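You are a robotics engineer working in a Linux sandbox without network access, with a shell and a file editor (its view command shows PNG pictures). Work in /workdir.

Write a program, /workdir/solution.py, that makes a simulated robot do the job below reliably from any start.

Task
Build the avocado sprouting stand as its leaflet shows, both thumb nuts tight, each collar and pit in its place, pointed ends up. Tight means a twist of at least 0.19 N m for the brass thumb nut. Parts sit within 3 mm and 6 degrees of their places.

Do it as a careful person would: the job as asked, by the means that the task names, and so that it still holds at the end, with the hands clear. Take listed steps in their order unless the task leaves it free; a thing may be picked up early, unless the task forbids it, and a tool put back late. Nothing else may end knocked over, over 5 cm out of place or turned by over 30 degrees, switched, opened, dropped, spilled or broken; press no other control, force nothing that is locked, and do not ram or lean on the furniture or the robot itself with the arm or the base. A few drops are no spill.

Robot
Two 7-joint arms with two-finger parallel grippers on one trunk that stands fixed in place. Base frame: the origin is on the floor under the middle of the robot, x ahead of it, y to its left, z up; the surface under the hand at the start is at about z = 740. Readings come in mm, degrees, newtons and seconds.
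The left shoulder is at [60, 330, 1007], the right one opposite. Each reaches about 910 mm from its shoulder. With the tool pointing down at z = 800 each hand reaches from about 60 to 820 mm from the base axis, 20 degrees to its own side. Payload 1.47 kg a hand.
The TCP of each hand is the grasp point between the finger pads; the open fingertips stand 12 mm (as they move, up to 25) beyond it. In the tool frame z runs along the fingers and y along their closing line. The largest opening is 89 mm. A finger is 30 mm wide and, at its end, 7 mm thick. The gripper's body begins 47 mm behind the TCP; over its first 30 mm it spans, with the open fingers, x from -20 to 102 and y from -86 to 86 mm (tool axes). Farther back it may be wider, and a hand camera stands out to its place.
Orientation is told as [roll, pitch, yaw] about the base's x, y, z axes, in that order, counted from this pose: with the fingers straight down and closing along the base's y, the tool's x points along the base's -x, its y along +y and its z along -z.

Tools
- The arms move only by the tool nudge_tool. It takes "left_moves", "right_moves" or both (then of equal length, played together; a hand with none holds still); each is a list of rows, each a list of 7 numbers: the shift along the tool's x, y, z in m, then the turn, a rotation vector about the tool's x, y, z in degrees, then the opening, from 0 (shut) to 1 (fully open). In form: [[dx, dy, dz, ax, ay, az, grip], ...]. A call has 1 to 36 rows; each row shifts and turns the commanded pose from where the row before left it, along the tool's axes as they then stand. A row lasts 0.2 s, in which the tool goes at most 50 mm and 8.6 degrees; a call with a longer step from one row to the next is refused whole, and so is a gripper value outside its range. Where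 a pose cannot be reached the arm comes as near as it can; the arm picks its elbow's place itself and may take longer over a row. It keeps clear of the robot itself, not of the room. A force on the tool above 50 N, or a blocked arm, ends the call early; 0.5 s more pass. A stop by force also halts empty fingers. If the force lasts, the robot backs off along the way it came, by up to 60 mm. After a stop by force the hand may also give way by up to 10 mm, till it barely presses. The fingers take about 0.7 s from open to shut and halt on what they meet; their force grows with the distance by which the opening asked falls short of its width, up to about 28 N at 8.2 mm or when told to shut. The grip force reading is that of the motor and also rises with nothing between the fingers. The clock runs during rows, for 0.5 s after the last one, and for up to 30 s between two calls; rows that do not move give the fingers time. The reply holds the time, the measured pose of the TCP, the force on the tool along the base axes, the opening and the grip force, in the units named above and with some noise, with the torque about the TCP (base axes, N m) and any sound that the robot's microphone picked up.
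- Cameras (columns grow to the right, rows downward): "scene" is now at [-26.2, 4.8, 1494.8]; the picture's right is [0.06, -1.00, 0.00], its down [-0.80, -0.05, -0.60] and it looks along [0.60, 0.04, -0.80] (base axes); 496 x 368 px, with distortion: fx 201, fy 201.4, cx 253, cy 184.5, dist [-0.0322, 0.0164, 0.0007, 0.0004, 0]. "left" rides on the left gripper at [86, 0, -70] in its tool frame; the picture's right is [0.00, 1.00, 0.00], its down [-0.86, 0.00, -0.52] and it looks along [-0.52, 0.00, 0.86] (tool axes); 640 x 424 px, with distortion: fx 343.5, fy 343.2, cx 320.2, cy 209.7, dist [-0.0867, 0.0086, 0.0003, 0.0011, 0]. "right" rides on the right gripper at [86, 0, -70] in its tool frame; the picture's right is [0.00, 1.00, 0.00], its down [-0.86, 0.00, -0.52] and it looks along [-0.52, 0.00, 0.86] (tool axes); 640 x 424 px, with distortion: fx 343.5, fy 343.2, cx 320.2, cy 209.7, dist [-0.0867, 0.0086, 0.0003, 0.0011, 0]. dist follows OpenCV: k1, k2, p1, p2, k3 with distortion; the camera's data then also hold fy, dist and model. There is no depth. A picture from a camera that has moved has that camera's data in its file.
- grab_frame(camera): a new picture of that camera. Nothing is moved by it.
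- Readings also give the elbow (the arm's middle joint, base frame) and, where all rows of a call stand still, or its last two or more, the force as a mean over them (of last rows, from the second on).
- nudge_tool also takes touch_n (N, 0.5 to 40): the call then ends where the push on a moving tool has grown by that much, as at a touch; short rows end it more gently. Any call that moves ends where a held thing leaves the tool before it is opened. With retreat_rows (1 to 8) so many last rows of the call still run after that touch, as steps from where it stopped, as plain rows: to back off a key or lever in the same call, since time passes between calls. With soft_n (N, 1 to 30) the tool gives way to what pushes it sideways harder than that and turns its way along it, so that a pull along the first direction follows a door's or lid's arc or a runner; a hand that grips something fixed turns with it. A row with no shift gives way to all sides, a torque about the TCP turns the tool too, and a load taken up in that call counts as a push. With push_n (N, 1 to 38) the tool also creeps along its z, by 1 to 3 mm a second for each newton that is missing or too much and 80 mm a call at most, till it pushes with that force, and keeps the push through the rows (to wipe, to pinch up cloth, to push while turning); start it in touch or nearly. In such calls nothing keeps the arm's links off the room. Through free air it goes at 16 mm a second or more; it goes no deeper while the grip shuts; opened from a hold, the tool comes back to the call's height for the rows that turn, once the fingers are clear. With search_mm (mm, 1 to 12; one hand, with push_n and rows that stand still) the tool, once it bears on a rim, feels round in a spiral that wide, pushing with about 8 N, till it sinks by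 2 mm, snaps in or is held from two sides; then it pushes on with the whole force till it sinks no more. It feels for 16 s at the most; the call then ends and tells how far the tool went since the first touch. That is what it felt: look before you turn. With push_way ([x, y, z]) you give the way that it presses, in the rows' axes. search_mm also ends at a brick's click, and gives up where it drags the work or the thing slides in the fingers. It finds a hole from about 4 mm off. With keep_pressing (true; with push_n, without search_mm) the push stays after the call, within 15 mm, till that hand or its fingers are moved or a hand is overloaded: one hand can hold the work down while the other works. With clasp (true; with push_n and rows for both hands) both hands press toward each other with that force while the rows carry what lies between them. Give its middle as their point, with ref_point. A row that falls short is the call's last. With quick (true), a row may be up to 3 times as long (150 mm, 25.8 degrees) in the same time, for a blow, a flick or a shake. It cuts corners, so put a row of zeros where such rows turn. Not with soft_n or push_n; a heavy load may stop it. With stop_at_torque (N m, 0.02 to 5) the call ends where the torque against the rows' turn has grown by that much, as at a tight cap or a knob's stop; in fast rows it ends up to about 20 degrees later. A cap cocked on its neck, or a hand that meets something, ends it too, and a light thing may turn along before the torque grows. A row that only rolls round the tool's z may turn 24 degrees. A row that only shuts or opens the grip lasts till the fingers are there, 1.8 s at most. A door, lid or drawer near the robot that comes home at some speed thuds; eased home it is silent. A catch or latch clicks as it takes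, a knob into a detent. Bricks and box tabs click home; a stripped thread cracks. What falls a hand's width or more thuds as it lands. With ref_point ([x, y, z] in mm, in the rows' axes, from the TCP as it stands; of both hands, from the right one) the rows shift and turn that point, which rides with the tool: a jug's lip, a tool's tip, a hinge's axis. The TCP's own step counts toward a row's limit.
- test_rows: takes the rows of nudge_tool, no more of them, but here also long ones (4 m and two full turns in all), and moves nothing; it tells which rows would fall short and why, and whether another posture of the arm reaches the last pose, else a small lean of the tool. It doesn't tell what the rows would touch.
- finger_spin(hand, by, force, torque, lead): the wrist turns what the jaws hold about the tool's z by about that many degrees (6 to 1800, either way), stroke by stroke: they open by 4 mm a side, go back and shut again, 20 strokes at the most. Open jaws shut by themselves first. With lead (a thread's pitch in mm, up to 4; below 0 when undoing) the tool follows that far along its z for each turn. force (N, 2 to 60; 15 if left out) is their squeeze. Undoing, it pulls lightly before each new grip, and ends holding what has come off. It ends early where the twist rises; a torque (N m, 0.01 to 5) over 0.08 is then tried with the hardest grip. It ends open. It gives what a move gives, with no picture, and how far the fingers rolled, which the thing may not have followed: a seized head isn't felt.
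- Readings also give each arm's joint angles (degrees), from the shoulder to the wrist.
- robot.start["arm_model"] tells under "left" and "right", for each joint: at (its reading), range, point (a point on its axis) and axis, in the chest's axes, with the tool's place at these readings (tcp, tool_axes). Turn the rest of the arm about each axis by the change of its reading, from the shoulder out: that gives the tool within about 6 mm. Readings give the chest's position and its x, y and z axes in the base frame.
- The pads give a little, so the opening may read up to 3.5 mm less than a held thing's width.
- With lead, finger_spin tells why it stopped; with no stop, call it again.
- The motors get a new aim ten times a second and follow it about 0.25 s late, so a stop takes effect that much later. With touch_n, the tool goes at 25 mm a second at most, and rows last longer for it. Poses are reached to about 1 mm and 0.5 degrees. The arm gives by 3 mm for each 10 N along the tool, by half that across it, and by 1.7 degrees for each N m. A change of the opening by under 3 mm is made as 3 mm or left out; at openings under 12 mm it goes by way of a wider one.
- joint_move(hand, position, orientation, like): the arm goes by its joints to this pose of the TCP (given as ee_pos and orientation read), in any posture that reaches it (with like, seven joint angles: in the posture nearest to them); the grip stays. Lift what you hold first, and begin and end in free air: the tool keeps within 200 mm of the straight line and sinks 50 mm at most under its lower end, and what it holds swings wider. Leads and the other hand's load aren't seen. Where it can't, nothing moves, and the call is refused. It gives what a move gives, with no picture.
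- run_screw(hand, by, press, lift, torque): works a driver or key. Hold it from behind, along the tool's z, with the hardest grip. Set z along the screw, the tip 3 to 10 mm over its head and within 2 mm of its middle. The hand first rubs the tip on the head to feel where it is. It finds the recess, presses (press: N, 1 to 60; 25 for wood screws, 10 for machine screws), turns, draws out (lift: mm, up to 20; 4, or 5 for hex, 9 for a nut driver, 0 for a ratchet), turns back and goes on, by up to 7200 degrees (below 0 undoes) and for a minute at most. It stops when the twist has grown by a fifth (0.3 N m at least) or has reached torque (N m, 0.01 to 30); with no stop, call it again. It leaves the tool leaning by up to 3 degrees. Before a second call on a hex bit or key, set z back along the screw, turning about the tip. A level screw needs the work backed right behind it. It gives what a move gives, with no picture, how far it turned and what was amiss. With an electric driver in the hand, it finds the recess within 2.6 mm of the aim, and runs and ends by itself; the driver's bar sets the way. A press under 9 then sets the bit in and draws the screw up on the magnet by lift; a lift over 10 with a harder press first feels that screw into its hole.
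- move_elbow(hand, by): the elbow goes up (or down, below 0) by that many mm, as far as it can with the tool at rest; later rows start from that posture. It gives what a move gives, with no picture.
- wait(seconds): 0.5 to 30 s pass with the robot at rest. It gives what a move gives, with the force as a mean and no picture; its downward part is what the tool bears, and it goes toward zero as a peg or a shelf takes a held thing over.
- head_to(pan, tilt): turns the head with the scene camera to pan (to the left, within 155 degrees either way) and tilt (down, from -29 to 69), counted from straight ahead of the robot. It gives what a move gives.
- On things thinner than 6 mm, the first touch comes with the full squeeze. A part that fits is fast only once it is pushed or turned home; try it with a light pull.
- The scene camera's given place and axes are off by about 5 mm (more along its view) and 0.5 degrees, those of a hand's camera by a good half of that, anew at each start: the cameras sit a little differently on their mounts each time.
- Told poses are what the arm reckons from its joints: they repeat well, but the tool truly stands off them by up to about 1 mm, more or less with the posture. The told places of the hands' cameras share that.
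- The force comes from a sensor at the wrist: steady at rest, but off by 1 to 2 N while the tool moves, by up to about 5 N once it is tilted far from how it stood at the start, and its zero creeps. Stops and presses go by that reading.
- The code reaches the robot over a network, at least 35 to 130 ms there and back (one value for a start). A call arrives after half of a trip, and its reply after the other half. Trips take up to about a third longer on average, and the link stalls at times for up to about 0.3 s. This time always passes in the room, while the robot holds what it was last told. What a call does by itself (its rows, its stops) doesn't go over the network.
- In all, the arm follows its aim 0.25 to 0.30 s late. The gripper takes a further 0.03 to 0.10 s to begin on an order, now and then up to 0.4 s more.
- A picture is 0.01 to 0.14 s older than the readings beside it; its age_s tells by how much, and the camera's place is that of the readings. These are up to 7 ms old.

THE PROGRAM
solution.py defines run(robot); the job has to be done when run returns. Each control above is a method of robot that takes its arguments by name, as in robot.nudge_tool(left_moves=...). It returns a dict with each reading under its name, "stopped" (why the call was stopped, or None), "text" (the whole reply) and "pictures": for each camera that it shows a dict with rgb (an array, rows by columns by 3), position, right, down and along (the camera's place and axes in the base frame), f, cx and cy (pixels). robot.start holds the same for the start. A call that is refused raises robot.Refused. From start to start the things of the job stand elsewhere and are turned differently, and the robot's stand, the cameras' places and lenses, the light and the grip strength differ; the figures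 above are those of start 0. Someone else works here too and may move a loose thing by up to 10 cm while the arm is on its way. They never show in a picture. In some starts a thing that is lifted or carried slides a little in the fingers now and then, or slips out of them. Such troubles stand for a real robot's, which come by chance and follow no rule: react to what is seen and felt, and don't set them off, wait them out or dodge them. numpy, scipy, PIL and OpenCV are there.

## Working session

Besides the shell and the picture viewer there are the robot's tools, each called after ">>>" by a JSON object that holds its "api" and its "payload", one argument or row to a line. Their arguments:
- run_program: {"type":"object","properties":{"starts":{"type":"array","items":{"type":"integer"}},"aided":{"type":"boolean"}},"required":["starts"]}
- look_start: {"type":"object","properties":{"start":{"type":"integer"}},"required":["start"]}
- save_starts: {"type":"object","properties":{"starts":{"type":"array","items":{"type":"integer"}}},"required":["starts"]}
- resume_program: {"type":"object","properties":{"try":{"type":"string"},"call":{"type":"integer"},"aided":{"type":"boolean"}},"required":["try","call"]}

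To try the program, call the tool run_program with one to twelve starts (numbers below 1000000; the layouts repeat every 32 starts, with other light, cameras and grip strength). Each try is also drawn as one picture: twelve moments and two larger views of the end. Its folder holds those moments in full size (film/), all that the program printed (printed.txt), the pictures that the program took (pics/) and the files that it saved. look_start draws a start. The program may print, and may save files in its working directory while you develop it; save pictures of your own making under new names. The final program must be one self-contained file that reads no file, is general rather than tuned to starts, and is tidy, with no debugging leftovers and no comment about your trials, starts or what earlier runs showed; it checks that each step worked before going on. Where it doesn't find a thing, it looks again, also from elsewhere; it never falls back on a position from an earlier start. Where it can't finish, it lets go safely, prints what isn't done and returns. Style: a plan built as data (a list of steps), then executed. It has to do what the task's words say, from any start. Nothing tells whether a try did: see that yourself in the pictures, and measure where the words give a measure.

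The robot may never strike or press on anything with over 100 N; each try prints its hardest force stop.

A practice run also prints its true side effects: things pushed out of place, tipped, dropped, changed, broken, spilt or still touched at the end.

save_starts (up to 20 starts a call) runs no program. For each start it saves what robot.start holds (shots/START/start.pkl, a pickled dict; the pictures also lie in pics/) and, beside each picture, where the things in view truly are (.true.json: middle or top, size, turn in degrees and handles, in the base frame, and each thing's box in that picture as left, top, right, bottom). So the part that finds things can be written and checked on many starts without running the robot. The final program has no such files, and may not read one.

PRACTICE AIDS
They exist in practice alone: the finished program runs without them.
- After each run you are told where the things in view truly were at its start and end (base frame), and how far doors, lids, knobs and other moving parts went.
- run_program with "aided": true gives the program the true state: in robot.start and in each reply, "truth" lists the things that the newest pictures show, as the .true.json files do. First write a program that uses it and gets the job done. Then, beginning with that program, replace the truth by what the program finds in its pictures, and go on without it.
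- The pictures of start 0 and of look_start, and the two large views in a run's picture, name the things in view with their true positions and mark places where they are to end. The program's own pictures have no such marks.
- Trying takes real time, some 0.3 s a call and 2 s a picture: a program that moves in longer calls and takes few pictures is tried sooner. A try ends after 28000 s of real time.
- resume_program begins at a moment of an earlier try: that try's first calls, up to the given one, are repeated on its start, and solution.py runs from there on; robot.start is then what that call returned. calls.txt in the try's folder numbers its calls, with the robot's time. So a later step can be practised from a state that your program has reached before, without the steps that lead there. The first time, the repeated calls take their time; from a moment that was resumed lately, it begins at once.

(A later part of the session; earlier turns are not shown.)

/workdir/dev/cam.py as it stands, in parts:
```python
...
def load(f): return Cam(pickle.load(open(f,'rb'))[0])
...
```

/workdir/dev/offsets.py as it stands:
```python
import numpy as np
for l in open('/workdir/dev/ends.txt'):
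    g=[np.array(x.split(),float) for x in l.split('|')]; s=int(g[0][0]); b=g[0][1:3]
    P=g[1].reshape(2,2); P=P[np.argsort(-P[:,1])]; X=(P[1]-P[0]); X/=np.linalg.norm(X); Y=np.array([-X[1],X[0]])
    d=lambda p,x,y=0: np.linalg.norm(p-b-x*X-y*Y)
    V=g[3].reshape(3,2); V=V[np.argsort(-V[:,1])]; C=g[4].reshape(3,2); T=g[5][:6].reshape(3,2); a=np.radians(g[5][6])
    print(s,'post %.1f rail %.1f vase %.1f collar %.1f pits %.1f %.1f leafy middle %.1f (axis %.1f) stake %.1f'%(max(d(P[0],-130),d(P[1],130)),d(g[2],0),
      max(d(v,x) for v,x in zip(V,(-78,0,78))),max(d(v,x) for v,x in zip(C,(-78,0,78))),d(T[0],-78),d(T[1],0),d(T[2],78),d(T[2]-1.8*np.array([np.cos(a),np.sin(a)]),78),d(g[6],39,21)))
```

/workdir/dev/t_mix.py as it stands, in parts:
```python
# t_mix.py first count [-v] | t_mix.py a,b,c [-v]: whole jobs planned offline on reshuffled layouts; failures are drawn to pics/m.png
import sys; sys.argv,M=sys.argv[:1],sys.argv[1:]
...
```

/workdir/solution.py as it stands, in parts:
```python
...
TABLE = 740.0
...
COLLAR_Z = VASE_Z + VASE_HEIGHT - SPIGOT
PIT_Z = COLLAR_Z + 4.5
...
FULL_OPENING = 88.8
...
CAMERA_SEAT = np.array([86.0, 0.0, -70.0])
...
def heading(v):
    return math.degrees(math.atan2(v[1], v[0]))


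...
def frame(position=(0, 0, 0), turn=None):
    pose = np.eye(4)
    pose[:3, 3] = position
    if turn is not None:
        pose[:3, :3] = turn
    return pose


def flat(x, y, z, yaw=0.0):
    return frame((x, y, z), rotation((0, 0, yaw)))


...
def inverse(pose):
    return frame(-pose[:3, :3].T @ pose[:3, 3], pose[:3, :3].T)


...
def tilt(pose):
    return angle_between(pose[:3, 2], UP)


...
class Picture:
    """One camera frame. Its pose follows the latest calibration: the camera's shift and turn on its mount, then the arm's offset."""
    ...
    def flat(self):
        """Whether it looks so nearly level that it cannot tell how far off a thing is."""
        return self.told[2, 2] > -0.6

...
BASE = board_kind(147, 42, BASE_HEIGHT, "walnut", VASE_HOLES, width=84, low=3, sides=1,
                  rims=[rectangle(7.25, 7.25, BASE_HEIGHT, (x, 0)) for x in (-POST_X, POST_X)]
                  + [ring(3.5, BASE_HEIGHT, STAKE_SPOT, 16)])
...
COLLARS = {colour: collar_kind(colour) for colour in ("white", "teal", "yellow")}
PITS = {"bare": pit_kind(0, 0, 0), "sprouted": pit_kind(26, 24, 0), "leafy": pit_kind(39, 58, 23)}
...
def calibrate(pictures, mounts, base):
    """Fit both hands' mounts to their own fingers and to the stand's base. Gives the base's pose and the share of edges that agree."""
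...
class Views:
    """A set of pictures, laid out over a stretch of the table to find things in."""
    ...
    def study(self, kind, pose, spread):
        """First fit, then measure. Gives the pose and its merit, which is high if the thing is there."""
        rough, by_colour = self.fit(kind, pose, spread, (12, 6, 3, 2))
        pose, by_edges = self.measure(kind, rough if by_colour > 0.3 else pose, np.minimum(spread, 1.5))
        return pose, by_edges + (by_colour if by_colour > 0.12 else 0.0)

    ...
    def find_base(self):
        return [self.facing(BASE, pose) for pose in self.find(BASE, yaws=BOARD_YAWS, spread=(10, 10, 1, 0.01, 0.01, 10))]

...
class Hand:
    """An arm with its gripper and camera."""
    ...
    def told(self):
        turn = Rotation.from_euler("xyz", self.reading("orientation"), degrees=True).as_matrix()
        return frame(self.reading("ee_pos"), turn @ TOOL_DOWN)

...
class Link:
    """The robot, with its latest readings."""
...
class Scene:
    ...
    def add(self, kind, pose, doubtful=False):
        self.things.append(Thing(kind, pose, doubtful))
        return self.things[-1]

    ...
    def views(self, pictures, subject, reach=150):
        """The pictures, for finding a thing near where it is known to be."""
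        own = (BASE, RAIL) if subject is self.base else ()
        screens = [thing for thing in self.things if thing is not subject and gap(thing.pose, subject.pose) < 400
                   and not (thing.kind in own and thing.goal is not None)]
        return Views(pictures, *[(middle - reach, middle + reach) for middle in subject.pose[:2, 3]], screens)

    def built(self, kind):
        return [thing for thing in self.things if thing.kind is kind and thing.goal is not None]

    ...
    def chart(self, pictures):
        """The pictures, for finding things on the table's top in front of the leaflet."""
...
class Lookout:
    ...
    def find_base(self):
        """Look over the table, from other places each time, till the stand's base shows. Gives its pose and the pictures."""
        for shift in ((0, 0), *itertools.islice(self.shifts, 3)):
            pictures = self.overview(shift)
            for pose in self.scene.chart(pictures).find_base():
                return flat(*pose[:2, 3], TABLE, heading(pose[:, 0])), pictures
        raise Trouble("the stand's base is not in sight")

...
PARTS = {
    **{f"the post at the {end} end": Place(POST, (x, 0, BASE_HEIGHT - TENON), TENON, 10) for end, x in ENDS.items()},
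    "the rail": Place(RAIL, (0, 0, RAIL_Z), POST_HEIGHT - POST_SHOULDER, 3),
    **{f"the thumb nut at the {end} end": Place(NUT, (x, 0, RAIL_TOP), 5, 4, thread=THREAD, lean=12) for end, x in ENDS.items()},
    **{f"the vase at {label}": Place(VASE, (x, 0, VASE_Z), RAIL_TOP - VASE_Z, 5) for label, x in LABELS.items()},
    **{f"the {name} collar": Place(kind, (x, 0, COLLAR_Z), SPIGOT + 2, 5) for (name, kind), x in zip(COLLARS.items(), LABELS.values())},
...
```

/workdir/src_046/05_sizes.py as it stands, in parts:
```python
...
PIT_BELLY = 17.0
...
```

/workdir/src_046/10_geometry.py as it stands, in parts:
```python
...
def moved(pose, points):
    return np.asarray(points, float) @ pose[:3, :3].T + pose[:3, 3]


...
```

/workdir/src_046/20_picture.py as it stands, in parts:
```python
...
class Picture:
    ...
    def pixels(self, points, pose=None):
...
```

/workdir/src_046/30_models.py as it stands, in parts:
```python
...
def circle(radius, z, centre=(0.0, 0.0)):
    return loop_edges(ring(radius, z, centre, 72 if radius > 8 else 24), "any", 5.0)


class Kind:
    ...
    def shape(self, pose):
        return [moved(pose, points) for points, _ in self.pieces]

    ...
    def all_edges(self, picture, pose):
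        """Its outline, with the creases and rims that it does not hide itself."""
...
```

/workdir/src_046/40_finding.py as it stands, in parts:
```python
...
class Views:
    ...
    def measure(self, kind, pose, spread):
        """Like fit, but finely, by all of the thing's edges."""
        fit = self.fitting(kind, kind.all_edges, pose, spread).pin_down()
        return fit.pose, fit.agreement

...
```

```bash
cd /workdir; cat >> dev/ends.txt <<'E'
524 681 59 -79 | 657 187 705 -68 | 681 60 | 667 136 682 59 696 -17 | 667 136 682 58 696 -17 | 667 136 682 58 697 -16 76 | 709 25
525 616 6 -85 | 628 -124 605 135 | 616 6 | 623 -71 617 7 609 84 | 610 84 617 7 624 -72 | 609 84 617 7 624 -70 87 | 641 -31
526 633 -69 -87 | 641 -199 626 60 | 633 -69 | 633 -68 628 9 638 -146 | 629 9 633 -69 638 -147 | 628 9 633 -69 637 -145 95 | 656 -107
527 672 -27 -96 | 659 -156 685 102 | 673 -26 | 665 -104 681 50 673 -26 | 680 50 673 -26 665 -104 | 680 51 673 -26 667 -103 36 | 689 -68
528 665 -109 -91 | 663 -239 666 21 | 665 -109 | 665 -110 666 -31 664 -187 | 665 -31 665 -110 664 -188 | 665 -31 665 -110 663 -185 118 | 685 -148
529 624 -57 -91 | 625 73 622 -187 | 624 -57 | 625 21 623 -56 623 -134 | 625 22 624 -56 623 -134 | 625 22 624 -56 622 -133 71 | 644 -96
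530 650 -31 86 | 640 -161 660 99 | 650 -31 | 650 -31 655 47 645 -108 | 645 -108 650 -31 656 46 | 645 -109 650 -31 658 48 53 | 632 9
531 636 -3 -90 | 636 -133 636 127 | 636 -3 | 636 75 637 -3 635 -81 | 636 75 637 -3 636 -81 | 636 75 637 -3 636 -79 82 | 657 -42
E
sed -i 's/P=P\[np.argsort(-P\[:,1\])\]/k=np.sign(g[0][3]); P=P[np.argsort(k*P[:,1])]/; s/V=V\[np.argsort(-V\[:,1\])\]/V=V[np.argsort(k*V[:,1])]/' dev/offsets.py; python dev/offsets.py | tail -8
cat > dev/pairs.py <<'P'
import cv2,glob,sys,numpy as np
rows=[]
for r in sorted(glob.glob(f'runs/{sys.argv[1]}_start*')):
    F=sorted(glob.glob(r+'/film/*.png')); b=[]
    for f in (F[1],F[-1]):
        im=cv2.imread(f); h,w=im.shape[:2]; im=cv2.resize(im[int(.18*h):int(.68*h),int(.3*w):int(.85*w)],(400,228),interpolation=cv2.INTER_CUBIC)
        cv2.putText(im,r[-3:]+' '+f.split('_')[-1][:-4],(2,12),0,.45,(0,0,200),1); b.append(im)
    rows.append(np.hstack(b))
cv2.imwrite('pics/m.png',np.vstack([np.hstack(rows[i:i+2]) for i in range(0,8,2)]))
P
python dev/pairs.py 049; grep -n "finger_spin" runs/049_start525/calls.txt; cat runs/04[6-9]*/printed.txt | sed 's/.*: //' | sort | uniq -c | sort -rn; echo; grep -l "slipped" runs/04[6-9]*/printed.txt | wc -l; grep -c "slipped" runs/04[6-9]*/printed.txt | grep -v ":0"; grep -l "pit: the part does not sit\|check: the part does not sit" runs/04[6-9]*/printed.txt | wc -l
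```

```text
524 post 0.8 rail 1.0 vase 1.0 collar 1.4 pits 0.6 1.4 leafy middle 2.3 (axis 1.1) stake 0.5
525 post 0.7 rail 0.0 vase 1.4 collar 1.4 pits 0.3 1.4 leafy middle 2.0 (axis 1.0) stake 0.6
526 post 0.9 rail 0.0 vase 1.0 collar 0.5 pits 0.5 0.0 leafy middle 1.9 (axis 0.4) stake 0.4
527 post 0.3 rail 1.4 vase 1.4 collar 1.4 pits 0.4 1.4 leafy middle 3.2 (axis 1.5) stake 0.1
528 post 0.5 rail 0.0 vase 1.0 collar 1.0 pits 0.9 1.0 leafy middle 2.3 (axis 0.5) stake 0.6
529 post 0.5 rail 0.0 vase 1.4 collar 1.0 pits 1.0 1.0 leafy middle 2.3 (axis 1.7) stake 0.6
530 post 0.4 rail 0.0 vase 1.2 collar 1.2 pits 1.0 0.0 leafy middle 2.4 (axis 1.0) stake 0.5
531 post 0.0 rail 0.0 vase 1.0 collar 1.0 pits 0.0 1.0 leafy middle 2.0 (axis 0.3) stake 0.0
135:135 334.8 s finger_spin
136:136 395.7 s finger_spin
137:137 428.7 s finger_spin
169:169 539.4 s finger_spin
170:170 600.6 s finger_spin
171:171 666.1 s finger_spin
172:172 690.5 s finger_spin
199:199 820.4 s finger_spin
     40 the part does not sit right.
     32 The stand is built.
     18 the part slipped out of the fingers.
     10 the part is not where it was seen.
     10 the fingers did not close on the part.
      7 the part has shifted.
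      5 the stand is not where it was.
      2 the part does not go into its place.
      1 the right hand did not get to its pose (out of reach).
      1 the nut does not get tight.
      1 the board is not where it was slid to.
      1 no hand can get at the part.

11
runs/046_start503/printed.txt:3
runs/046_start504/printed.txt:2
runs/046_start507/printed.txt:1
runs/047_start509/printed.txt:2
runs/047_start513/printed.txt:1
runs/048_start518/printed.txt:3
runs/048_start519/printed.txt:1
runs/048_start520/printed.txt:1
runs/049_start526/printed.txt:1
runs/049_start530/printed.txt:2
runs/049_start531/printed.txt:1
24
```

View /workdir/pics/m.png

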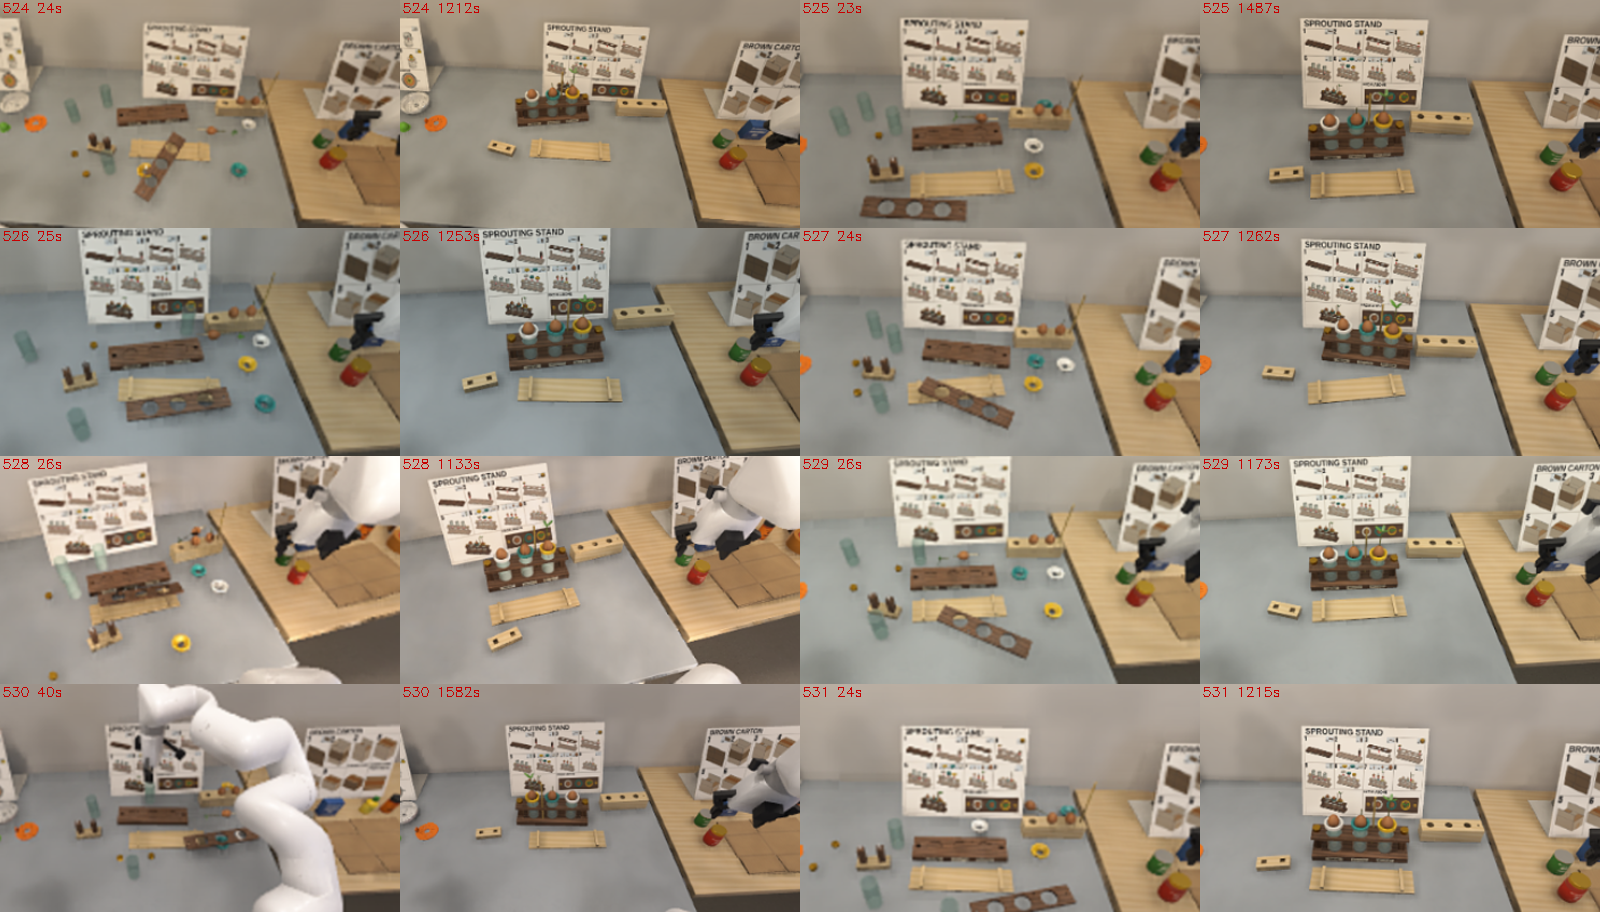

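```bash
cd /workdir && md5sum solution.py solution_046.py runs/04[6-9]_start*/solution.py | cut -d' ' -f1 | sort | uniq -c; grep -n -E "open\(|truth|pickle|imwrite|np\.(load|save)|time\.sleep|print\(" solution.py; python - <<'P'
import ast,re
s=open('solution.py').read(); t=ast.parse(s)
names={n.name for n in ast.walk(t) if isinstance(n,(ast.FunctionDef,ast.ClassDef))}|{x.id for n in t.body if isinstance(n,ast.Assign) for g in n.targets for x in ast.walk(g) if isinstance(x,ast.Name)}
print('unused:',[n for n in names if len(re.findall(r'\b'+n+r'\b',s))<2])
P
sed -n 1,29p src/20_picture.py; grep -n "def picture" -A10 src/50_hand.py; grep -n "class Mount" -A14 src/*.py; cat runs/049_start527/pics/$(ls runs/049_start527/pics | tail -2 | head -1)
```

```text
     34 371c748f59fed96bcbed4a466ad39b86
2513:                print(f"Trouble with {self.step}: {trouble}.")
2657:        print("The stand is built.")
2659:        print(f"Stopped because {trouble}. Not done: {', '.join(name for name, _, _ in pending)}.")
unused: []
# ---------------------------------------------------------------- pictures and edge fitting


class Picture:
    """One camera frame. Its pose follows the latest calibration: the camera's shift and turn on its mount, then the arm's offset."""

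    def __init__(self, data, mount, tool=None, opening=0.0):
        self.rgb = np.asarray(data["rgb"])
        u, _, vt = np.linalg.svd(np.array([data["right"], data["down"], data["along"]], float).T)
        self.told = frame(data["position"], u @ vt)
        self.focal = np.array([data["f"], data.get("fy", data["f"])], float)
        self.centre = np.array([data["cx"], data["cy"]], float)
        self.distortion = np.array(data.get("dist", np.zeros(5)), float)
        self.mount, self.told_tool, self.opening = mount, tool, opening
        self.smooth = cv2.GaussianBlur(self.rgb.astype(np.float32), (0, 0), 0.6)
        self.layers = {}

    @property
    def pose(self):
        return self.mounted(self.mount)

    def mounted(self, mount):
        return shifted(self.told @ offset(mount[:6]), mount[6:])

    @property
    def tool(self):
        return shifted(self.told_tool, self.mount[6:])

    @property
159:    def picture(self):
160-        data = self.link.robot.grab_frame(camera=self.name)["pictures"][self.name]
161-        picture = Picture(data, self.mount, self.told, self.opening)
162-        self.seats.append(as_six(inverse(self.told) @ picture.told))
163-        picture.told_tool = picture.told @ inverse(offset(np.median(self.seats, 0)))
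164-        if self.part:
165-            self.part.pose = picture.tool @ self.hold
166-        return picture
167-
168-
169-class Link:
{"position": [664.6, -209.4, 1040.6], "right": [-1.0, -0.0071, 0.0004], "down": [-0.0042, 0.6281, 0.7781], "along": [-0.0057, 0.7781, -0.6281], "f": 343.5, "cx": 320.2, "cy": 209.7, "fy": 343.2, "dist": [-0.0867, 0.0086, 0.0003, 0.0011, 0], "model": "radial", "age_s": 0.114}
```

```bash
cd /workdir && cat > dev/leans.py <<'P'
import sys,glob,json; sys.path.insert(0,'/workdir')
from solution import *
from multiprocessing import Pool
def one(l):
    g=[np.array(x.split(),float) for x in l.split('|')]; s=int(g[0][0]); T=g[5][:6].reshape(3,2)
    r=glob.glob(f'/workdir/runs/04[6-9]_start{s}')[0]; fs=sorted(glob.glob(r+'/pics/*.png'))[-6:]; ps=[]
    for f in fs:
        d=json.load(open(f[:-3]+'json')); d['rgb']=cv2.imread(f)[:,:,::-1].copy()
        p=Picture(d,np.zeros(9),None,FULL_OPENING)
        R=np.array([[0,1,0],[-.857,0,-.515],[-.515,0,.857]]).T
        p.told_tool=p.told@inverse(frame(CAMERA_SEAT,R)); ps.append(p)
    out=[]
    for (n,k),t in zip(PITS.items(),T):
        mine=[p for p in ps if np.linalg.norm(p.told_tool[:2,3]-t)<38]
        if len(mine)<2: out.append('   n/a    '); continue
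        pose,m=Views(mine,(t[0]-50,t[0]+50),(t[1]-50,t[1]+50)).study(k,flat(*t,TABLE+PIT_Z),(3,3,3,8,8,8))
        out.append('%4.1f (%.1f)'%(tilt(pose),m))
    return s,out
with Pool(4) as P:
    for s,o in P.map(one,open('/workdir/dev/ends.txt').readlines()): print(s,*o)
P
python dev/leans.py
```

```text
500  5.3 (1.2)  7.5 (1.2)  7.0 (1.2)
501 14.3 (0.8)  6.0 (1.2)  6.7 (1.1)
502  1.8 (1.0)  5.8 (1.2) 12.4 (1.1)
503  8.6 (1.1)  3.5 (1.1)  8.8 (1.2)
504  1.8 (0.8) 12.8 (0.8) 11.6 (0.9)
505  4.0 (1.4)  6.3 (1.4)  2.9 (1.1)
506  0.3 (1.2)  4.7 (1.2)  4.0 (1.3)
507  0.6 (1.8)  1.8 (1.6)  3.7 (1.7)
508  2.5 (1.0)  4.4 (1.3) 12.2 (1.0)
509  7.0 (1.2)  3.6 (1.4)  1.4 (1.8)
510  0.9 (1.1)  1.6 (1.1)  6.7 (1.3)
511  3.4 (1.1)  3.6 (1.1)  4.7 (1.3)
512  4.3 (1.0)  2.6 (1.2)  0.8 (1.4)
513  2.2 (0.9)  5.5 (1.1)  9.4 (1.3)
514  0.8 (0.8)  1.7 (0.7)  3.8 (1.7)
515  7.0 (1.2)  1.7 (1.2)  3.4 (1.3)
516  1.2 (1.2) 11.9 (1.0) 10.3 (1.2)
517  6.2 (1.4)  2.0 (1.6)  1.9 (1.9)
518  1.6 (1.1)  7.2 (1.1)  3.4 (1.5)
519  3.8 (1.1)  5.5 (1.1)  6.9 (1.4)
520  2.9 (1.0)  4.7 (1.1)  2.4 (1.5)
521  2.9 (1.0)  8.0 (1.0) 11.3 (1.1)
522  2.6 (1.0)  9.7 (1.2)  8.1 (1.1)
523  2.6 (1.5)  1.3 (1.6)  6.9 (1.0)
524  1.4 (1.2)  4.8 (1.3)    n/a    
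525  2.1 (1.6)  4.6 (1.9)  4.0 (1.2)
526  3.8 (1.0) 10.0 (1.0)  6.8 (1.2)
527  5.8 (1.2)  4.4 (1.1)  2.1 (1.2)
528  1.9 (1.5)  3.6 (1.2)  1.5 (1.5)
529  2.6 (1.4)  6.1 (1.2)  4.5 (1.5)
530  6.6 (0.8)  6.9 (1.3)  7.7 (1.3)
531  5.3 (1.2)  3.1 (1.3)  8.0 (1.3)
```

```bash
cd /workdir && cat src/35_calibration.py | sed -n 1,47p; ls runs/049_start527/pics/*.png | head -22 | xargs -n1 basename | tr '\n' ' '; grep -n "def recalibrated" -A5 src/20_picture.py; grep -n "self.mount" src/50_hand.py
```

```text
# ---------------------------------------------------------------- calibration


def fingertip_edges(opening):
    """The edges of the open fingers that a hand's camera sees against the table."""
    tip = finger_reach(opening) - 1.8
    share = np.linspace(0, 1, 12)[:, None]
    edges = []
    for side in (1, -1):
        y = side * opening / 2
        for ends in (((-14.1, y, tip - 22), (-14.1, y, tip - 4)), ((-10, y, tip), (11, y, tip)),
                     ((15, y + side * 1.5, tip), (15, y + side * 5, tip))):
            a, b = np.array(ends[::-side], float)
            edges.append(Edges(a + share * (b - a), np.tile(unit(b - a), (len(share), 1)), "black"))
    return edges


def calibrate(pictures, mounts, base):
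    """Fit both hands' mounts to their own fingers and to the stand's base. Gives the base's pose and the share of edges that agree."""
    everywhere = np.ones(pictures[0].rgb.shape[:2], np.float32)
    sides = [int(picture.mount is mounts[1]) for picture in pictures]
    spread = np.r_[np.tile([3, 3, 6, 0.4, 0.4, 0.4, 1, 1, 1.5], 2), 10, 10, 3, np.full(3 * len(pictures), 0.3)]
    x = np.r_[mounts[0], mounts[1], np.zeros(len(spread) - 18)]

    def bases(y):
        return [shifted(base @ flat(y[18], y[19], 0, y[20]), slack) for slack in y[21:].reshape(-1, 3)]

    for finger_range, base_range in ((30, 0), (12, 12), (6, 6), (3, 3), (2, 2)):
        fingers = [Matches(p, p.tool, fingertip_edges(p.opening), finger_range, everywhere) for p in pictures]
        boards = [Matches(p, pose, BASE.outline(p, pose) if base_range else [], max(base_range, 1))
                  for p, pose in zip(pictures, bases(x))]

        def residuals(y):
            terms = [y / spread]
            for picture, side, finger, board, pose in zip(pictures, sides, fingers, boards, bases(y)):
                mount = y[9 * side:9 * side + 9]
                camera = picture.mounted(mount)
                terms.append(0.7 * finger.residuals(shifted(picture.told_tool, mount[6:]), max(1.0, finger_range / 3), camera))
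                terms.append(board.residuals(pose, max(0.5, base_range / 4), camera))
            return np.concatenate(terms)

        x = least_squares(residuals, x, x_scale=spread, max_nfev=8).x
        mounts[0][:], mounts[1][:] = x[:9], x[9:18]
        for picture in pictures:
            picture.recalibrated()
    agreement = sum(m.support(pose) for m, pose in zip(boards, bases(x))) / max(sum(m.offered for m in boards), 100)
    return base @ flat(x[18], x[19], 0, x[20]), agreement
000_left.png 000_right.png 000_scene.png 009_left.png 011_left.png 014_left.png 016_left.png 020_right.png 022_right.png 025_right.png 027_right.png 030_right.png 032_right.png 035_right.png 037_right.png 044_left.png 049_left.png 052_left.png 054_left.png 058_right.png 062_right.png 068_right.png 97:    def recalibrated(self):
98-        vars(self).pop("clear", None)
99-
100-
101-class Edges:
102-    """Points on a model's edges (in its own frame), their directions, and the layer that is high to their left."""
10:        self.mount = np.zeros(9)
34:        return shifted(self.told, self.mount[6:])
161:        picture = Picture(data, self.mount, self.told, self.opening)
```

```bash
cd /workdir && cat > dev/leans.py <<'P'
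import sys,glob,json; sys.path.insert(0,'/workdir')
from solution import *
from multiprocessing import Pool
cv2.setNumThreads(1)
a=math.radians(31.0); R=np.array([[0,1,0],[-math.cos(a),0,-math.sin(a)],[-math.sin(a),0,math.cos(a)]]).T
def load(f,mounts):
    d=json.load(open(f[:-3]+'json')); d['rgb']=cv2.imread(f)[:,:,::-1].copy()
    p=Picture(d,mounts[f.endswith('right.png')],None,FULL_OPENING); p.told_tool=p.told@inverse(frame(CAMERA_SEAT,R)); return p
def calibrated(s):
    r=glob.glob(f'/workdir/runs/0[45]?_start{s}')[-1]; fs=sorted(glob.glob(r+'/pics/*.png'))[3:]; mounts=[np.zeros(9),np.zeros(9)]
    ps=[load(f,mounts) for f in fs[:16]]; b=Scene().chart(ps[:8]).find_base()[0]
    b,ag=calibrate(ps[8:]+ps[2:4]+ps[6:8],mounts,flat(*b[:2,3],TABLE,heading(b[:,0])))
    return fs,mounts,ag
def one(l):
    g=[np.array(x.split(),float) for x in l.split('|')]; s=int(g[0][0]); T=g[5][:6].reshape(3,2); C=g[4].reshape(3,2)
    fs,mounts,ag=calibrated(s); ps=[load(f,mounts) for f in fs[-6:]]
    sc=Scene(list(PARTS.values())); sc.base=sc.add(BASE,flat(*g[0][1:3],TABLE,g[0][3]))
    for pl in PARTS.values(): sc.add(pl.kind,sc.base.pose@pl.goal).goal=pl.goal
    for k,c in zip(COLLARS.values(),C): sc.built(k)[0].pose=flat(*c,TABLE+COLLAR_Z)
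    out=[]
    for i,(k,c) in enumerate(zip(PITS.values(),C)):
        mine=[p for p in ps if (i==2)==(p.told_tool[2,3]>975) and (i==2 or np.linalg.norm(p.told_tool[:2,3]-C[:2],axis=1).argmin()==i)]
        if len(mine)<2: out.append('        n/a        '); continue
        pose,m=sc.views(mine,sc.built(k)[0]).study(k,flat(*c,TABLE+PIT_Z),(1,1,1,8,8,8))
        out.append('| lean %4.1f fit %.1f '%(tilt(pose),m))
    return s,ag,out
if __name__=='__main__':
  with Pool(4) as P:
    for s,ag,o in P.imap(one,open('/workdir/dev/ends.txt').readlines()): print(s,'cal %.2f'%ag,*o,flush=True)
P
python - <<'P'
import pickle,glob,numpy as np,sys
sys.path.insert(0,'/workdir')
from solution import *
st=pickle.load(open(sorted(glob.glob('shots/*/start.pkl'))[0],'rb'))
class R: start=st
L=Link(R); h=Hand(L,'left',1); p=Picture(st['pictures']['left'],np.zeros(9)); print((inverse(h.told)@p.told).round(4))
P
OMP_NUM_THREADS=1 OPENBLAS_NUM_THREADS=1 timeout 560 python dev/leans.py
```

```text
[[-6.00000e-04 -8.56100e-01 -5.16800e-01  8.54027e+01]
 [ 1.00000e+00 -1.00000e-04 -1.00000e-03 -1.32740e+00]
 [ 8.00000e-04 -5.16800e-01  8.56100e-01 -7.08024e+01]
 [ 0.00000e+00  0.00000e+00  0.00000e+00  1.00000e+00]]
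500 cal 0.92 | lean  3.9 fit 1.7  | lean  3.1 fit 1.9  | lean  3.5 fit 1.8 
501 cal 0.91 | lean  3.6 fit 1.4          n/a         | lean  4.5 fit 1.5 
502 cal 0.95 | lean  5.3 fit 1.3          n/a         | lean  2.8 fit 1.3 
503 cal 0.94 | lean  2.1 fit 0.8          n/a         | lean  2.0 fit 1.2 
504 cal 0.95 | lean  6.6 fit 1.1          n/a         | lean  6.1 fit 1.4 
505 cal 0.90 | lean  1.6 fit 0.8          n/a         | lean  1.0 fit 1.7 
506 cal 0.94 | lean  2.8 fit 1.7          n/a         | lean  0.9 fit 1.9 
507 cal 0.94 | lean  5.1 fit 1.2          n/a         | lean  3.3 fit 1.3 
508 cal 0.93 | lean  6.2 fit 1.1          n/a         | lean  2.8 fit 1.8 
509 cal 0.92 | lean  6.1 fit 1.3          n/a         | lean  1.4 fit 1.7 
510 cal 0.88 | lean  6.4 fit 1.2          n/a         | lean  0.8 fit 1.3 
511 cal 0.90 | lean  6.5 fit 1.2          n/a         | lean  3.1 fit 1.3 
512 cal 0.92 | lean  5.5 fit 1.2          n/a         | lean  2.2 fit 1.5 
513 cal 0.91 | lean  6.1 fit 1.3          n/a         | lean  0.4 fit 1.6 
514 cal 0.90 | lean  2.0 fit 0.8          n/a         | lean  3.9 fit 1.4 
515 cal 0.90 | lean  1.5 fit 0.8          n/a         | lean  2.7 fit 1.3 
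516 cal 0.92 | lean  0.7 fit 1.2          n/a         | lean  4.1 fit 1.3 
517 cal 0.96 | lean  2.6 fit 1.0          n/a         | lean  1.0 fit 1.7 
518 cal 0.90 | lean  4.8 fit 1.2          n/a         | lean  2.9 fit 1.7 
519 cal 0.93 | lean  4.0 fit 1.8  | lean  1.0 fit 1.4  | lean  2.3 fit 1.7 
520 cal 0.93 | lean  6.7 fit 1.2          n/a         | lean  2.7 fit 1.7 
521 cal 0.94 | lean  5.5 fit 1.3          n/a         | lean  2.6 fit 1.4 
522 cal 0.92 | lean  3.3 fit 1.2          n/a         | lean  1.7 fit 1.4 
523 cal 0.92 | lean  0.6 fit 0.8          n/a         | lean  2.2 fit 1.6 
524 cal 0.90 | lean  0.8 fit 0.8          n/a         | lean  1.1 fit 1.5 
525 cal 0.91 | lean  1.0 fit 0.8          n/a         | lean  0.9 fit 1.7 
526 cal 0.93 | lean  6.4 fit 1.7  | lean  1.8 fit 1.9  | lean  3.2 fit 1.5 
527 cal 0.91 | lean  3.0 fit 1.5          n/a         | lean  2.6 fit 1.4 
528 cal 0.91 | lean  2.0 fit 1.8  | lean  3.2 fit 2.0  | lean  1.7 fit 1.9 
529 cal 0.91 | lean  2.4 fit 1.8  | lean  3.3 fit 1.9  | lean  4.1 fit 1.9 
530 cal 0.98 | lean  2.8 fit 1.6          n/a         | lean  0.9 fit 1.2 
531 cal 0.92 | lean  5.0 fit 1.1          n/a         | lean  0.6 fit 1.6 
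```

>>> {"api": "save_starts", "payload": {
  "starts": [500,501,502,503,504,505,506,507,508,509,510,511,512,513,514,515]
}}

```text
shots/500: start.pkl, pics/000_scene.true.json, pics/000_right.true.json, pics/000_left.true.json
shots/501: start.pkl, pics/000_scene.true.json, pics/000_right.true.json, pics/000_left.true.json
shots/502: start.pkl, pics/000_scene.true.json, pics/000_right.true.json, pics/000_left.true.json
shots/503: start.pkl, pics/000_scene.true.json, pics/000_right.true.json, pics/000_left.true.json
shots/504: start.pkl, pics/000_scene.true.json, pics/000_right.true.json, pics/000_left.true.json
shots/505: start.pkl, pics/000_scene.true.json, pics/000_right.true.json, pics/000_left.true.json
shots/506: start.pkl, pics/000_scene.true.json, pics/000_right.true.json, pics/000_left.true.json
shots/507: start.pkl, pics/000_scene.true.json, pics/000_right.true.json, pics/000_left.true.json
shots/508: start.pkl, pics/000_scene.true.json, pics/000_right.true.json, pics/000_left.true.json
shots/509: start.pkl, pics/000_scene.true.json, pics/000_right.true.json, pics/000_left.true.json
shots/510: start.pkl, pics/000_scene.true.json, pics/000_right.true.json, pics/000_left.true.json
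shots/511: start.pkl, pics/000_scene.true.json, pics/000_right.true.json, pics/000_left.true.json
shots/512: start.pkl, pics/000_scene.true.json, pics/000_right.true.json, pics/000_left.true.json
shots/513: start.pkl, pics/000_scene.true.json, pics/000_right.true.json, pics/000_left.true.json
shots/514: start.pkl, pics/000_scene.true.json, pics/000_right.true.json, pics/000_left.true.json
shots/515: start.pkl, pics/000_scene.true.json, pics/000_right.true.json, pics/000_left.true.json
```

>>> {"api": "save_starts", "payload": {
  "starts": [516,517,518,519,520,521,522,523,524,525,526,527,528,529,530,531]
}}

```text
shots/516: start.pkl, pics/000_scene.true.json, pics/000_right.true.json, pics/000_left.true.json
shots/517: start.pkl, pics/000_scene.true.json, pics/000_right.true.json, pics/000_left.true.json
shots/518: start.pkl, pics/000_scene.true.json, pics/000_right.true.json, pics/000_left.true.json
shots/519: start.pkl, pics/000_scene.true.json, pics/000_right.true.json, pics/000_left.true.json
shots/520: start.pkl, pics/000_scene.true.json, pics/000_right.true.json, pics/000_left.true.json
shots/521: start.pkl, pics/000_scene.true.json, pics/000_right.true.json, pics/000_left.true.json
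shots/522: start.pkl, pics/000_scene.true.json, pics/000_right.true.json, pics/000_left.true.json
shots/523: start.pkl, pics/000_scene.true.json, pics/000_right.true.json, pics/000_left.true.json
shots/524: start.pkl, pics/000_scene.true.json, pics/000_right.true.json, pics/000_left.true.json
shots/525: start.pkl, pics/000_scene.true.json, pics/000_right.true.json, pics/000_left.true.json
shots/526: start.pkl, pics/000_scene.true.json, pics/000_right.true.json, pics/000_left.true.json
shots/527: start.pkl, pics/000_scene.true.json, pics/000_right.true.json, pics/000_left.true.json
shots/528: start.pkl, pics/000_scene.true.json, pics/000_right.true.json, pics/000_left.true.json
shots/529: start.pkl, pics/000_scene.true.json, pics/000_right.true.json, pics/000_left.true.json
shots/530: start.pkl, pics/000_scene.true.json, pics/000_right.true.json, pics/000_left.true.json
shots/531: start.pkl, pics/000_scene.true.json, pics/000_right.true.json, pics/000_left.true.json
```

```bash
cd /workdir; cat > dev/leans.py <<'P'
import sys,glob,json,pickle; sys.path.insert(0,'/workdir')
from solution import *
from multiprocessing import Pool
cv2.setNumThreads(1)
def seats(s):
    class R: start=pickle.load(open(f'/workdir/shots/{s}/start.pkl','rb'))
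    L=Link(R); return [inverse(Hand(L,n,k).told)@Picture(R.start['pictures'][n],np.zeros(9)).told for n,k in (('left',1),('right',-1))]
def load(f,mounts,S):
    d=json.load(open(f[:-3]+'json')); d['rgb']=cv2.imread(f)[:,:,::-1].copy(); i=int(f.endswith('right.png'))
    p=Picture(d,mounts[i],None,FULL_OPENING); p.told_tool=p.told@inverse(S[i]); p.file=f; return p
def calibrated(s):
    r=glob.glob(f'/workdir/runs/0[45]?_start{s}')[-1]; fs=sorted(glob.glob(r+'/pics/*.png'))[3:]; mounts=[np.zeros(9),np.zeros(9)]; S=seats(s)
    ps=[load(f,mounts,S) for f in fs[:16]]; b=Scene().chart(ps[:8]).find_base()[0]
    b,ag=calibrate(ps[8:]+ps[2:4]+ps[6:8],mounts,flat(*b[:2,3],TABLE,heading(b[:,0])))
    return fs,mounts,S,ag
def setup(l):
    g=[np.array(x.split(),float) for x in l.split('|')]; s=int(g[0][0]); C=g[4].reshape(3,2)
    fs,mounts,S,ag=calibrated(s); ps=[load(f,mounts,S) for f in fs[-6:]]
    sc=Scene(list(PARTS.values())); sc.base=sc.add(BASE,flat(*g[0][1:3],TABLE,g[0][3]))
    for pl in PARTS.values(): sc.add(pl.kind,sc.base.pose@pl.goal).goal=pl.goal
    for k,c in zip(COLLARS.values(),C): sc.built(k)[0].pose=flat(*c,TABLE+COLLAR_Z)
    pairs=sorted([ps[:2],ps[2:4],ps[4:]],key=lambda q:sum((inverse(sc.base.pose)@p.told_tool)[0,3] for p in q))
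    return s,ag,sc,C,pairs
def one(l):
    s,ag,sc,C,pairs=setup(l); out=[]
    for k,c,mine in zip(PITS.values(),C,pairs):
        pose,m=sc.views(mine,sc.built(k)[0]).study(k,flat(*c,TABLE+PIT_Z),(1,1,1,8,8,8))
        out.append('| lean %4.1f fit %.1f '%(tilt(pose),m))
    return s,ag,out
if __name__=='__main__':
  with Pool(4) as P:
    for s,ag,o in P.imap(one,open('/workdir/dev/ends.txt').readlines()): print(s,'cal %.2f'%ag,*o,flush=True)
P
OMP_NUM_THREADS=1 OPENBLAS_NUM_THREADS=1 timeout 560 python dev/leans.py; python - <<'P'
import json
for t in json.load(open('/workdir/shots/527/pics/000_scene.true.json')) if 1 else []:
    if 'leafy' in str(t): print(t)
P
```

```text
500 cal 0.92 | lean  2.9 fit 1.7  | lean  3.0 fit 1.9  | lean  3.4 fit 1.8 
501 cal 0.91 | lean  5.5 fit 1.5  | lean  2.2 fit 1.9  | lean  3.0 fit 1.7 
502 cal 0.94 | lean  0.7 fit 1.9  | lean  1.4 fit 1.5  | lean  2.0 fit 1.8 
503 cal 0.94 | lean  1.3 fit 1.9  | lean  2.1 fit 1.9  | lean  2.8 fit 1.8 
504 cal 0.95 | lean  0.3 fit 1.9  | lean  2.3 fit 1.9  | lean  3.5 fit 1.9 
505 cal 0.90 | lean  1.5 fit 1.9  | lean  1.2 fit 1.9  | lean  2.1 fit 1.8 
506 cal 0.94 | lean  0.4 fit 1.9  | lean  4.1 fit 2.0  | lean  1.4 fit 1.9 
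507 cal 0.94 | lean  0.2 fit 1.9  | lean  1.4 fit 1.9  | lean  3.7 fit 1.8 
508 cal 0.93 | lean  1.0 fit 1.7  | lean  1.9 fit 1.9  | lean  3.9 fit 1.8 
509 cal 0.92 | lean  1.2 fit 1.9  | lean  4.5 fit 1.9  | lean  1.2 fit 1.8 
510 cal 0.88 | lean  2.1 fit 1.9  | lean  1.9 fit 1.9  | lean  2.0 fit 1.8 
511 cal 0.90 | lean  5.2 fit 1.5  | lean  1.6 fit 1.4  | lean  2.4 fit 1.4 
512 cal 0.93 | lean  0.9 fit 1.9  | lean  2.2 fit 1.9  | lean  2.9 fit 1.7 
513 cal 0.91 | lean  0.5 fit 1.9  | lean  1.3 fit 1.8  | lean  0.4 fit 1.9 
514 cal 0.90 | lean  5.0 fit 1.9  | lean  3.5 fit 1.6  | lean  3.9 fit 1.8 
515 cal 0.90 | lean  1.6 fit 1.8  | lean  1.5 fit 1.9  | lean  2.2 fit 1.8 
516 cal 0.92 | lean  2.8 fit 1.8  | lean  2.1 fit 1.9  | lean  4.4 fit 1.7 
517 cal 0.96 | lean  1.4 fit 1.1  | lean  2.0 fit 1.9  | lean  1.7 fit 2.0 
518 cal 0.90 | lean  2.3 fit 1.7  | lean  2.1 fit 1.9  | lean  3.8 fit 1.7 
519 cal 0.93 | lean  3.2 fit 1.9  | lean  1.2 fit 2.0  | lean  2.2 fit 1.8 
520 cal 0.93 | lean  2.2 fit 1.6  | lean  6.4 fit 1.9  | lean  2.8 fit 1.7 
521 cal 0.94 | lean  0.8 fit 1.9  | lean  3.6 fit 1.9  | lean  2.8 fit 1.8 
522 cal 0.93 | lean  2.5 fit 1.8  | lean  1.9 fit 1.7  | lean  1.9 fit 1.5 
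523 cal 0.92 | lean  4.2 fit 1.9  | lean  1.1 fit 1.9  | lean  2.2 fit 1.8 
524 cal 0.90 | lean  2.0 fit 1.9  | lean  3.0 fit 1.9  | lean  2.0 fit 1.7 
525 cal 0.91 | lean  0.9 fit 1.9  | lean  3.2 fit 1.9  | lean  1.1 fit 1.8 
526 cal 0.93 | lean  2.4 fit 1.9  | lean  1.8 fit 1.9  | lean  2.9 fit 1.9 
527 cal 0.91 | lean  5.1 fit 1.5  | lean  0.7 fit 1.5  | lean  0.4 fit 1.8 
528 cal 0.92 | lean  2.6 fit 1.5  | lean  3.3 fit 1.9  | lean  3.8 fit 1.7 
529 cal 0.91 | lean  2.0 fit 1.8  | lean  3.2 fit 1.9  | lean  4.0 fit 1.9 
530 cal 0.98 | lean  2.3 fit 1.9  | lean  1.5 fit 1.9  | lean  1.6 fit 1.5 
531 cal 0.92 | lean  2.1 fit 1.9  | lean  4.6 fit 1.8  | lean  1.1 fit 1.8 
```

```bash
cd /workdir && grep -n "def pit_kind" -A28 src/30_models.py; grep -n "^PITS" -A4 src/30_models.py; sed -n '/^class Fit/,$p' src/20_picture.py; cat > dev/lean1.py <<'P'
import sys; sys.path.insert(0,'/workdir/dev')
from leans import *
lines={l.split()[0]:l for l in open('/workdir/dev/ends.txt')}
rows=[]
for a in sys.argv[1:]:
    s,i=a.split(':'); i=int(i); s,ag,sc,C,pairs=setup(lines[s]); k=list(PITS.values())[i]; mine=pairs[i]
    col=sc.built(list(COLLARS.values())[i])[0]
    cp,ca=sc.views(mine,col).measure(col.kind,col.pose,(1.5,1.5,.02,.02,.02,1)); print(a,'collar',C[i],cp[:2,3].round(2),round(ca,2)); col.pose=cp
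    V=sc.views(mine,sc.built(k)[0]); res=[]
    for c in [cp[:2,3],C[i]]+[cp[:2,3]+d for d in ((.5,0),(-.5,0),(0,.5),(0,-.5))]:
        pose,m=V.study(k,flat(*c,TABLE+PIT_Z),(1,1,1,8,8,8)); res.append(pose); print('  lean %.1f'%tilt(pose),np.degrees(pose[:2,2]).round(1),'belly',(moved(pose,(0,0,PIT_BELLY))-(*cp[:2,3],TABLE+PIT_Z+PIT_BELLY)).round(2),round(m,2))
    ims=[]
    for p in mine:
        c=p.pixels(moved(res[0],(0,0,30))).astype(int); Z=5; w=40; h=45
        raw=cv2.resize(cv2.getRectSubPix(p.rgb[:,:,::-1].copy(),(2*w+1,2*h+1),tuple(map(float,c))),None,fx=Z,fy=Z,interpolation=cv2.INTER_CUBIC); im=raw.copy()
        for pose,colr in ((flat(*cp[:2,3],TABLE+PIT_Z),(255,255,0)),(res[1],(0,0,255))):
            for e in k.all_edges(p,pose):
                for q in p.pixels(moved(pose,e.points)): cv2.circle(im,tuple(((q-c+(w,h)+.5)*Z).astype(int)),1,colr,-1)
        ims+=[raw,im]
    rows.append(np.hstack(ims))
cv2.imwrite('/workdir/pics/m.png',np.vstack(rows))
P
python dev/lean1.py 520:1 501:0
```

```text
157:def pit_kind(root, stem, leaves):
158-    """Root and shoot grow crooked, so only their nearer halves count as its outline."""
159-    pieces = [(np.vstack([ring(radius, z, count=24) for z, radius in PIT_PROFILE]), "pit")]
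160-    solids = [Solid(12, 0, 6), Solid(17.5, 6, 27), Solid(12, 27, 43)]
161-    if stem:
162-        pieces += [(drum(2, -root / 2, 0), "root"), (drum(1.8, 43, 43 + stem / 2), "stem"),
163-                   (drum(2, -root, -root / 2), None), (drum(1.8, 43 + stem / 2, 43 + stem), None)]
164-        solids += [Solid(4, -root, 0), Solid(4, 43, 43 + stem)]
165-    if leaves:
166-        pieces.append((drum(leaves / 2, 43 + stem, 58 + stem), None))
167-    return Kind(pieces, solids, [(PIT_BELLY, 16)], width=35, foliage=[Solid(leaves, 43 + stem, 63 + stem)] if leaves else [])
168-
169-
170-def board_kind(half_x, half_y, height, layer="pine", circles=(), **more):
171-    return Kind([(block(half_x, half_y, 0, height), layer)], [Solid((half_x, half_y), 0, height)], [(height, (half_x, half_y))],
172-                creases(half_x, half_y, 0, height) + [circle(radius, height, centre) for radius, centre in circles],
173-                **{"sides": 2, "spacing": 3.0, **more})
174-
175-
176-VASE_HOLES = [(BORE, (x, 0)) for x in (-VASE_X, 0, VASE_X)]
177-LEAFLET_FACE = frame((0, -10, 0), rotation((-28, 0, 0)))
178-LEAFLET = Kind([(moved(LEAFLET_FACE, block(210, 0.5, 0, 297)), "paper")],
179-               [Solid((210, 4), 0, 297, LEAFLET_FACE), Solid((140, 70), 0, 100, frame((0, 115, 0)))],
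180-               [(0, (210, 10))], sides=1, spacing=6.0)
181-REST = board_kind(141, 39, 6)
182-REST.solids += [Solid((5, 39), 6, 17.5, frame((x, 0, 0))) for x in (-110, 110)]
183-HOLDER = board_kind(48, 20, 20, width=40, low=8)
184-RACK = board_kind(100, 25.5, 52, width=51, low=40)
185-BASE = board_kind(147, 42, BASE_HEIGHT, "walnut", VASE_HOLES, width=84, low=3, sides=1,
206:PITS = {"bare": pit_kind(0, 0, 0), "sprouted": pit_kind(26, 24, 0), "leafy": pit_kind(39, 58, 23)}
207-STOCK = {POST: 2, RAIL: 1, NUT: 2, VASE: 3, STAKE: 1, **dict.fromkeys([*COLLARS.values(), *PITS.values()], 1)}
class Fit:
    """A pose, place(x), to be fitted to pictures, with x expected within spread of zero."""

    def __init__(self, pictures, edges_of, place, spread, masks=None):
        self.views = list(zip(pictures, masks or [None] * len(pictures)))
        self.edges_of, self.place, self.spread = edges_of, place, np.asarray(spread, float)
        self.x = np.zeros(len(spread))
        self.agreement = 0.0

    @property
    def pose(self):
        return self.place(self.x)

    def follow(self, reaches, by_sharpness=False):
        """Draw the edges to the nearest matches, within ever fewer pixels."""
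        for reach in reaches:
            pose = self.pose
            matches = [Matches(p, pose, self.edges_of(p, pose), reach, mask, by_sharpness) for p, mask in self.views]

            def residuals(x):
                trial = self.place(x)
                return np.concatenate([m.residuals(trial, max(0.6, reach / 4)) for m in matches] + [x / self.spread])

            self.x = least_squares(residuals, self.x, x_scale=self.spread, max_nfev=12).x
        self.agreement = sum(m.support(self.pose) for m in matches) / max(sum(m.offered for m in matches), 25)
        return self

    def explore(self, reach, share):
        """Try very many poses within a share of the spread and go to the one that has most edges on its side."""
        pose, dice = self.pose, np.random.default_rng(0)
        scans = [Scan(p, pose, self.edges_of(p, pose), reach, mask) for p, mask in self.views]
        used = np.concatenate([scan.usable.any(1) for scan in scans])
        evidence = np.vstack([scan.sharp * (0.6 + 0.4 * np.clip(scan.fall, -1, 1)) for scan in scans])[used]
        rates = np.array([np.concatenate([scan.shifts(self.place(self.x + 0.05 * step)) for scan in scans])[used] / 0.05
                          for step in np.diag(self.spread)], np.float32)
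        rows, middle = np.arange(len(evidence)), evidence.shape[1] // 2
        best, scatter = np.zeros((1, len(self.x))), share
        for blur in (4.0, 2.5, 1.5, 0.8):
            trials = np.vstack([best, best[dice.integers(len(best), size=2500)] + scatter * dice.normal(size=(2500, len(self.x)))])
            columns = np.clip(2 * trials.astype(np.float32) @ rates + (middle + 0.5), 0, 2 * middle).astype(int)
            scores = (ndimage.gaussian_filter1d(evidence, blur, 1)[rows, columns].sum(1) * math.sqrt(1 + blur * blur / 4)
                      - 0.004 * len(rows) * np.sum((trials + self.x / self.spread) ** 2, 1))
            best, scatter = trials[np.argsort(-scores)[:40]], scatter / 3
        self.x = self.x + best[0] * self.spread
        return self

    def pin_down(self, reach=24):
        return self.explore(reach, 1.0).explore(8, 0.25).follow((1.5, 1.5), by_sharpness=True)
520:1 collar [654. -18.] [654.43 -17.16] 0.76
  lean 6.4 [-2.4 -5.9] belly [0.24 0.16 0.31] 1.91
  lean 6.4 [-2.4 -5.9] belly [0.24 0.16 0.32] 1.91
  lean 6.4 [-2.4 -6. ] belly [0.24 0.16 0.31] 1.92
  lean 6.1 [-2.4 -5.7] belly [0.24 0.16 0.32] 1.91
  lean 6.4 [-2.4 -5.9] belly [0.24 0.16 0.32] 1.91
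  lean 6.4 [-2.4 -5.9] belly [0.24 0.16 0.31] 1.92
501:0 collar [633. 108.] [632.51 107.75] 0.63
  lean 5.5 [-4.2 -3.6] belly [0.49 0.37 0.22] 1.52
  lean 5.5 [-4.2 -3.5] belly [0.48 0.37 0.22] 1.52
  lean 5.5 [-4.2 -3.6] belly [0.49 0.37 0.22] 1.5
  lean 5.5 [-4.2 -3.5] belly [0.47 0.37 0.22] 1.51
  lean 5.5 [-4.2 -3.6] belly [0.47 0.36 0.22] 1.52
  lean 5.5 [-4.1 -3.6] belly [0.48 0.37 0.21] 1.53
```

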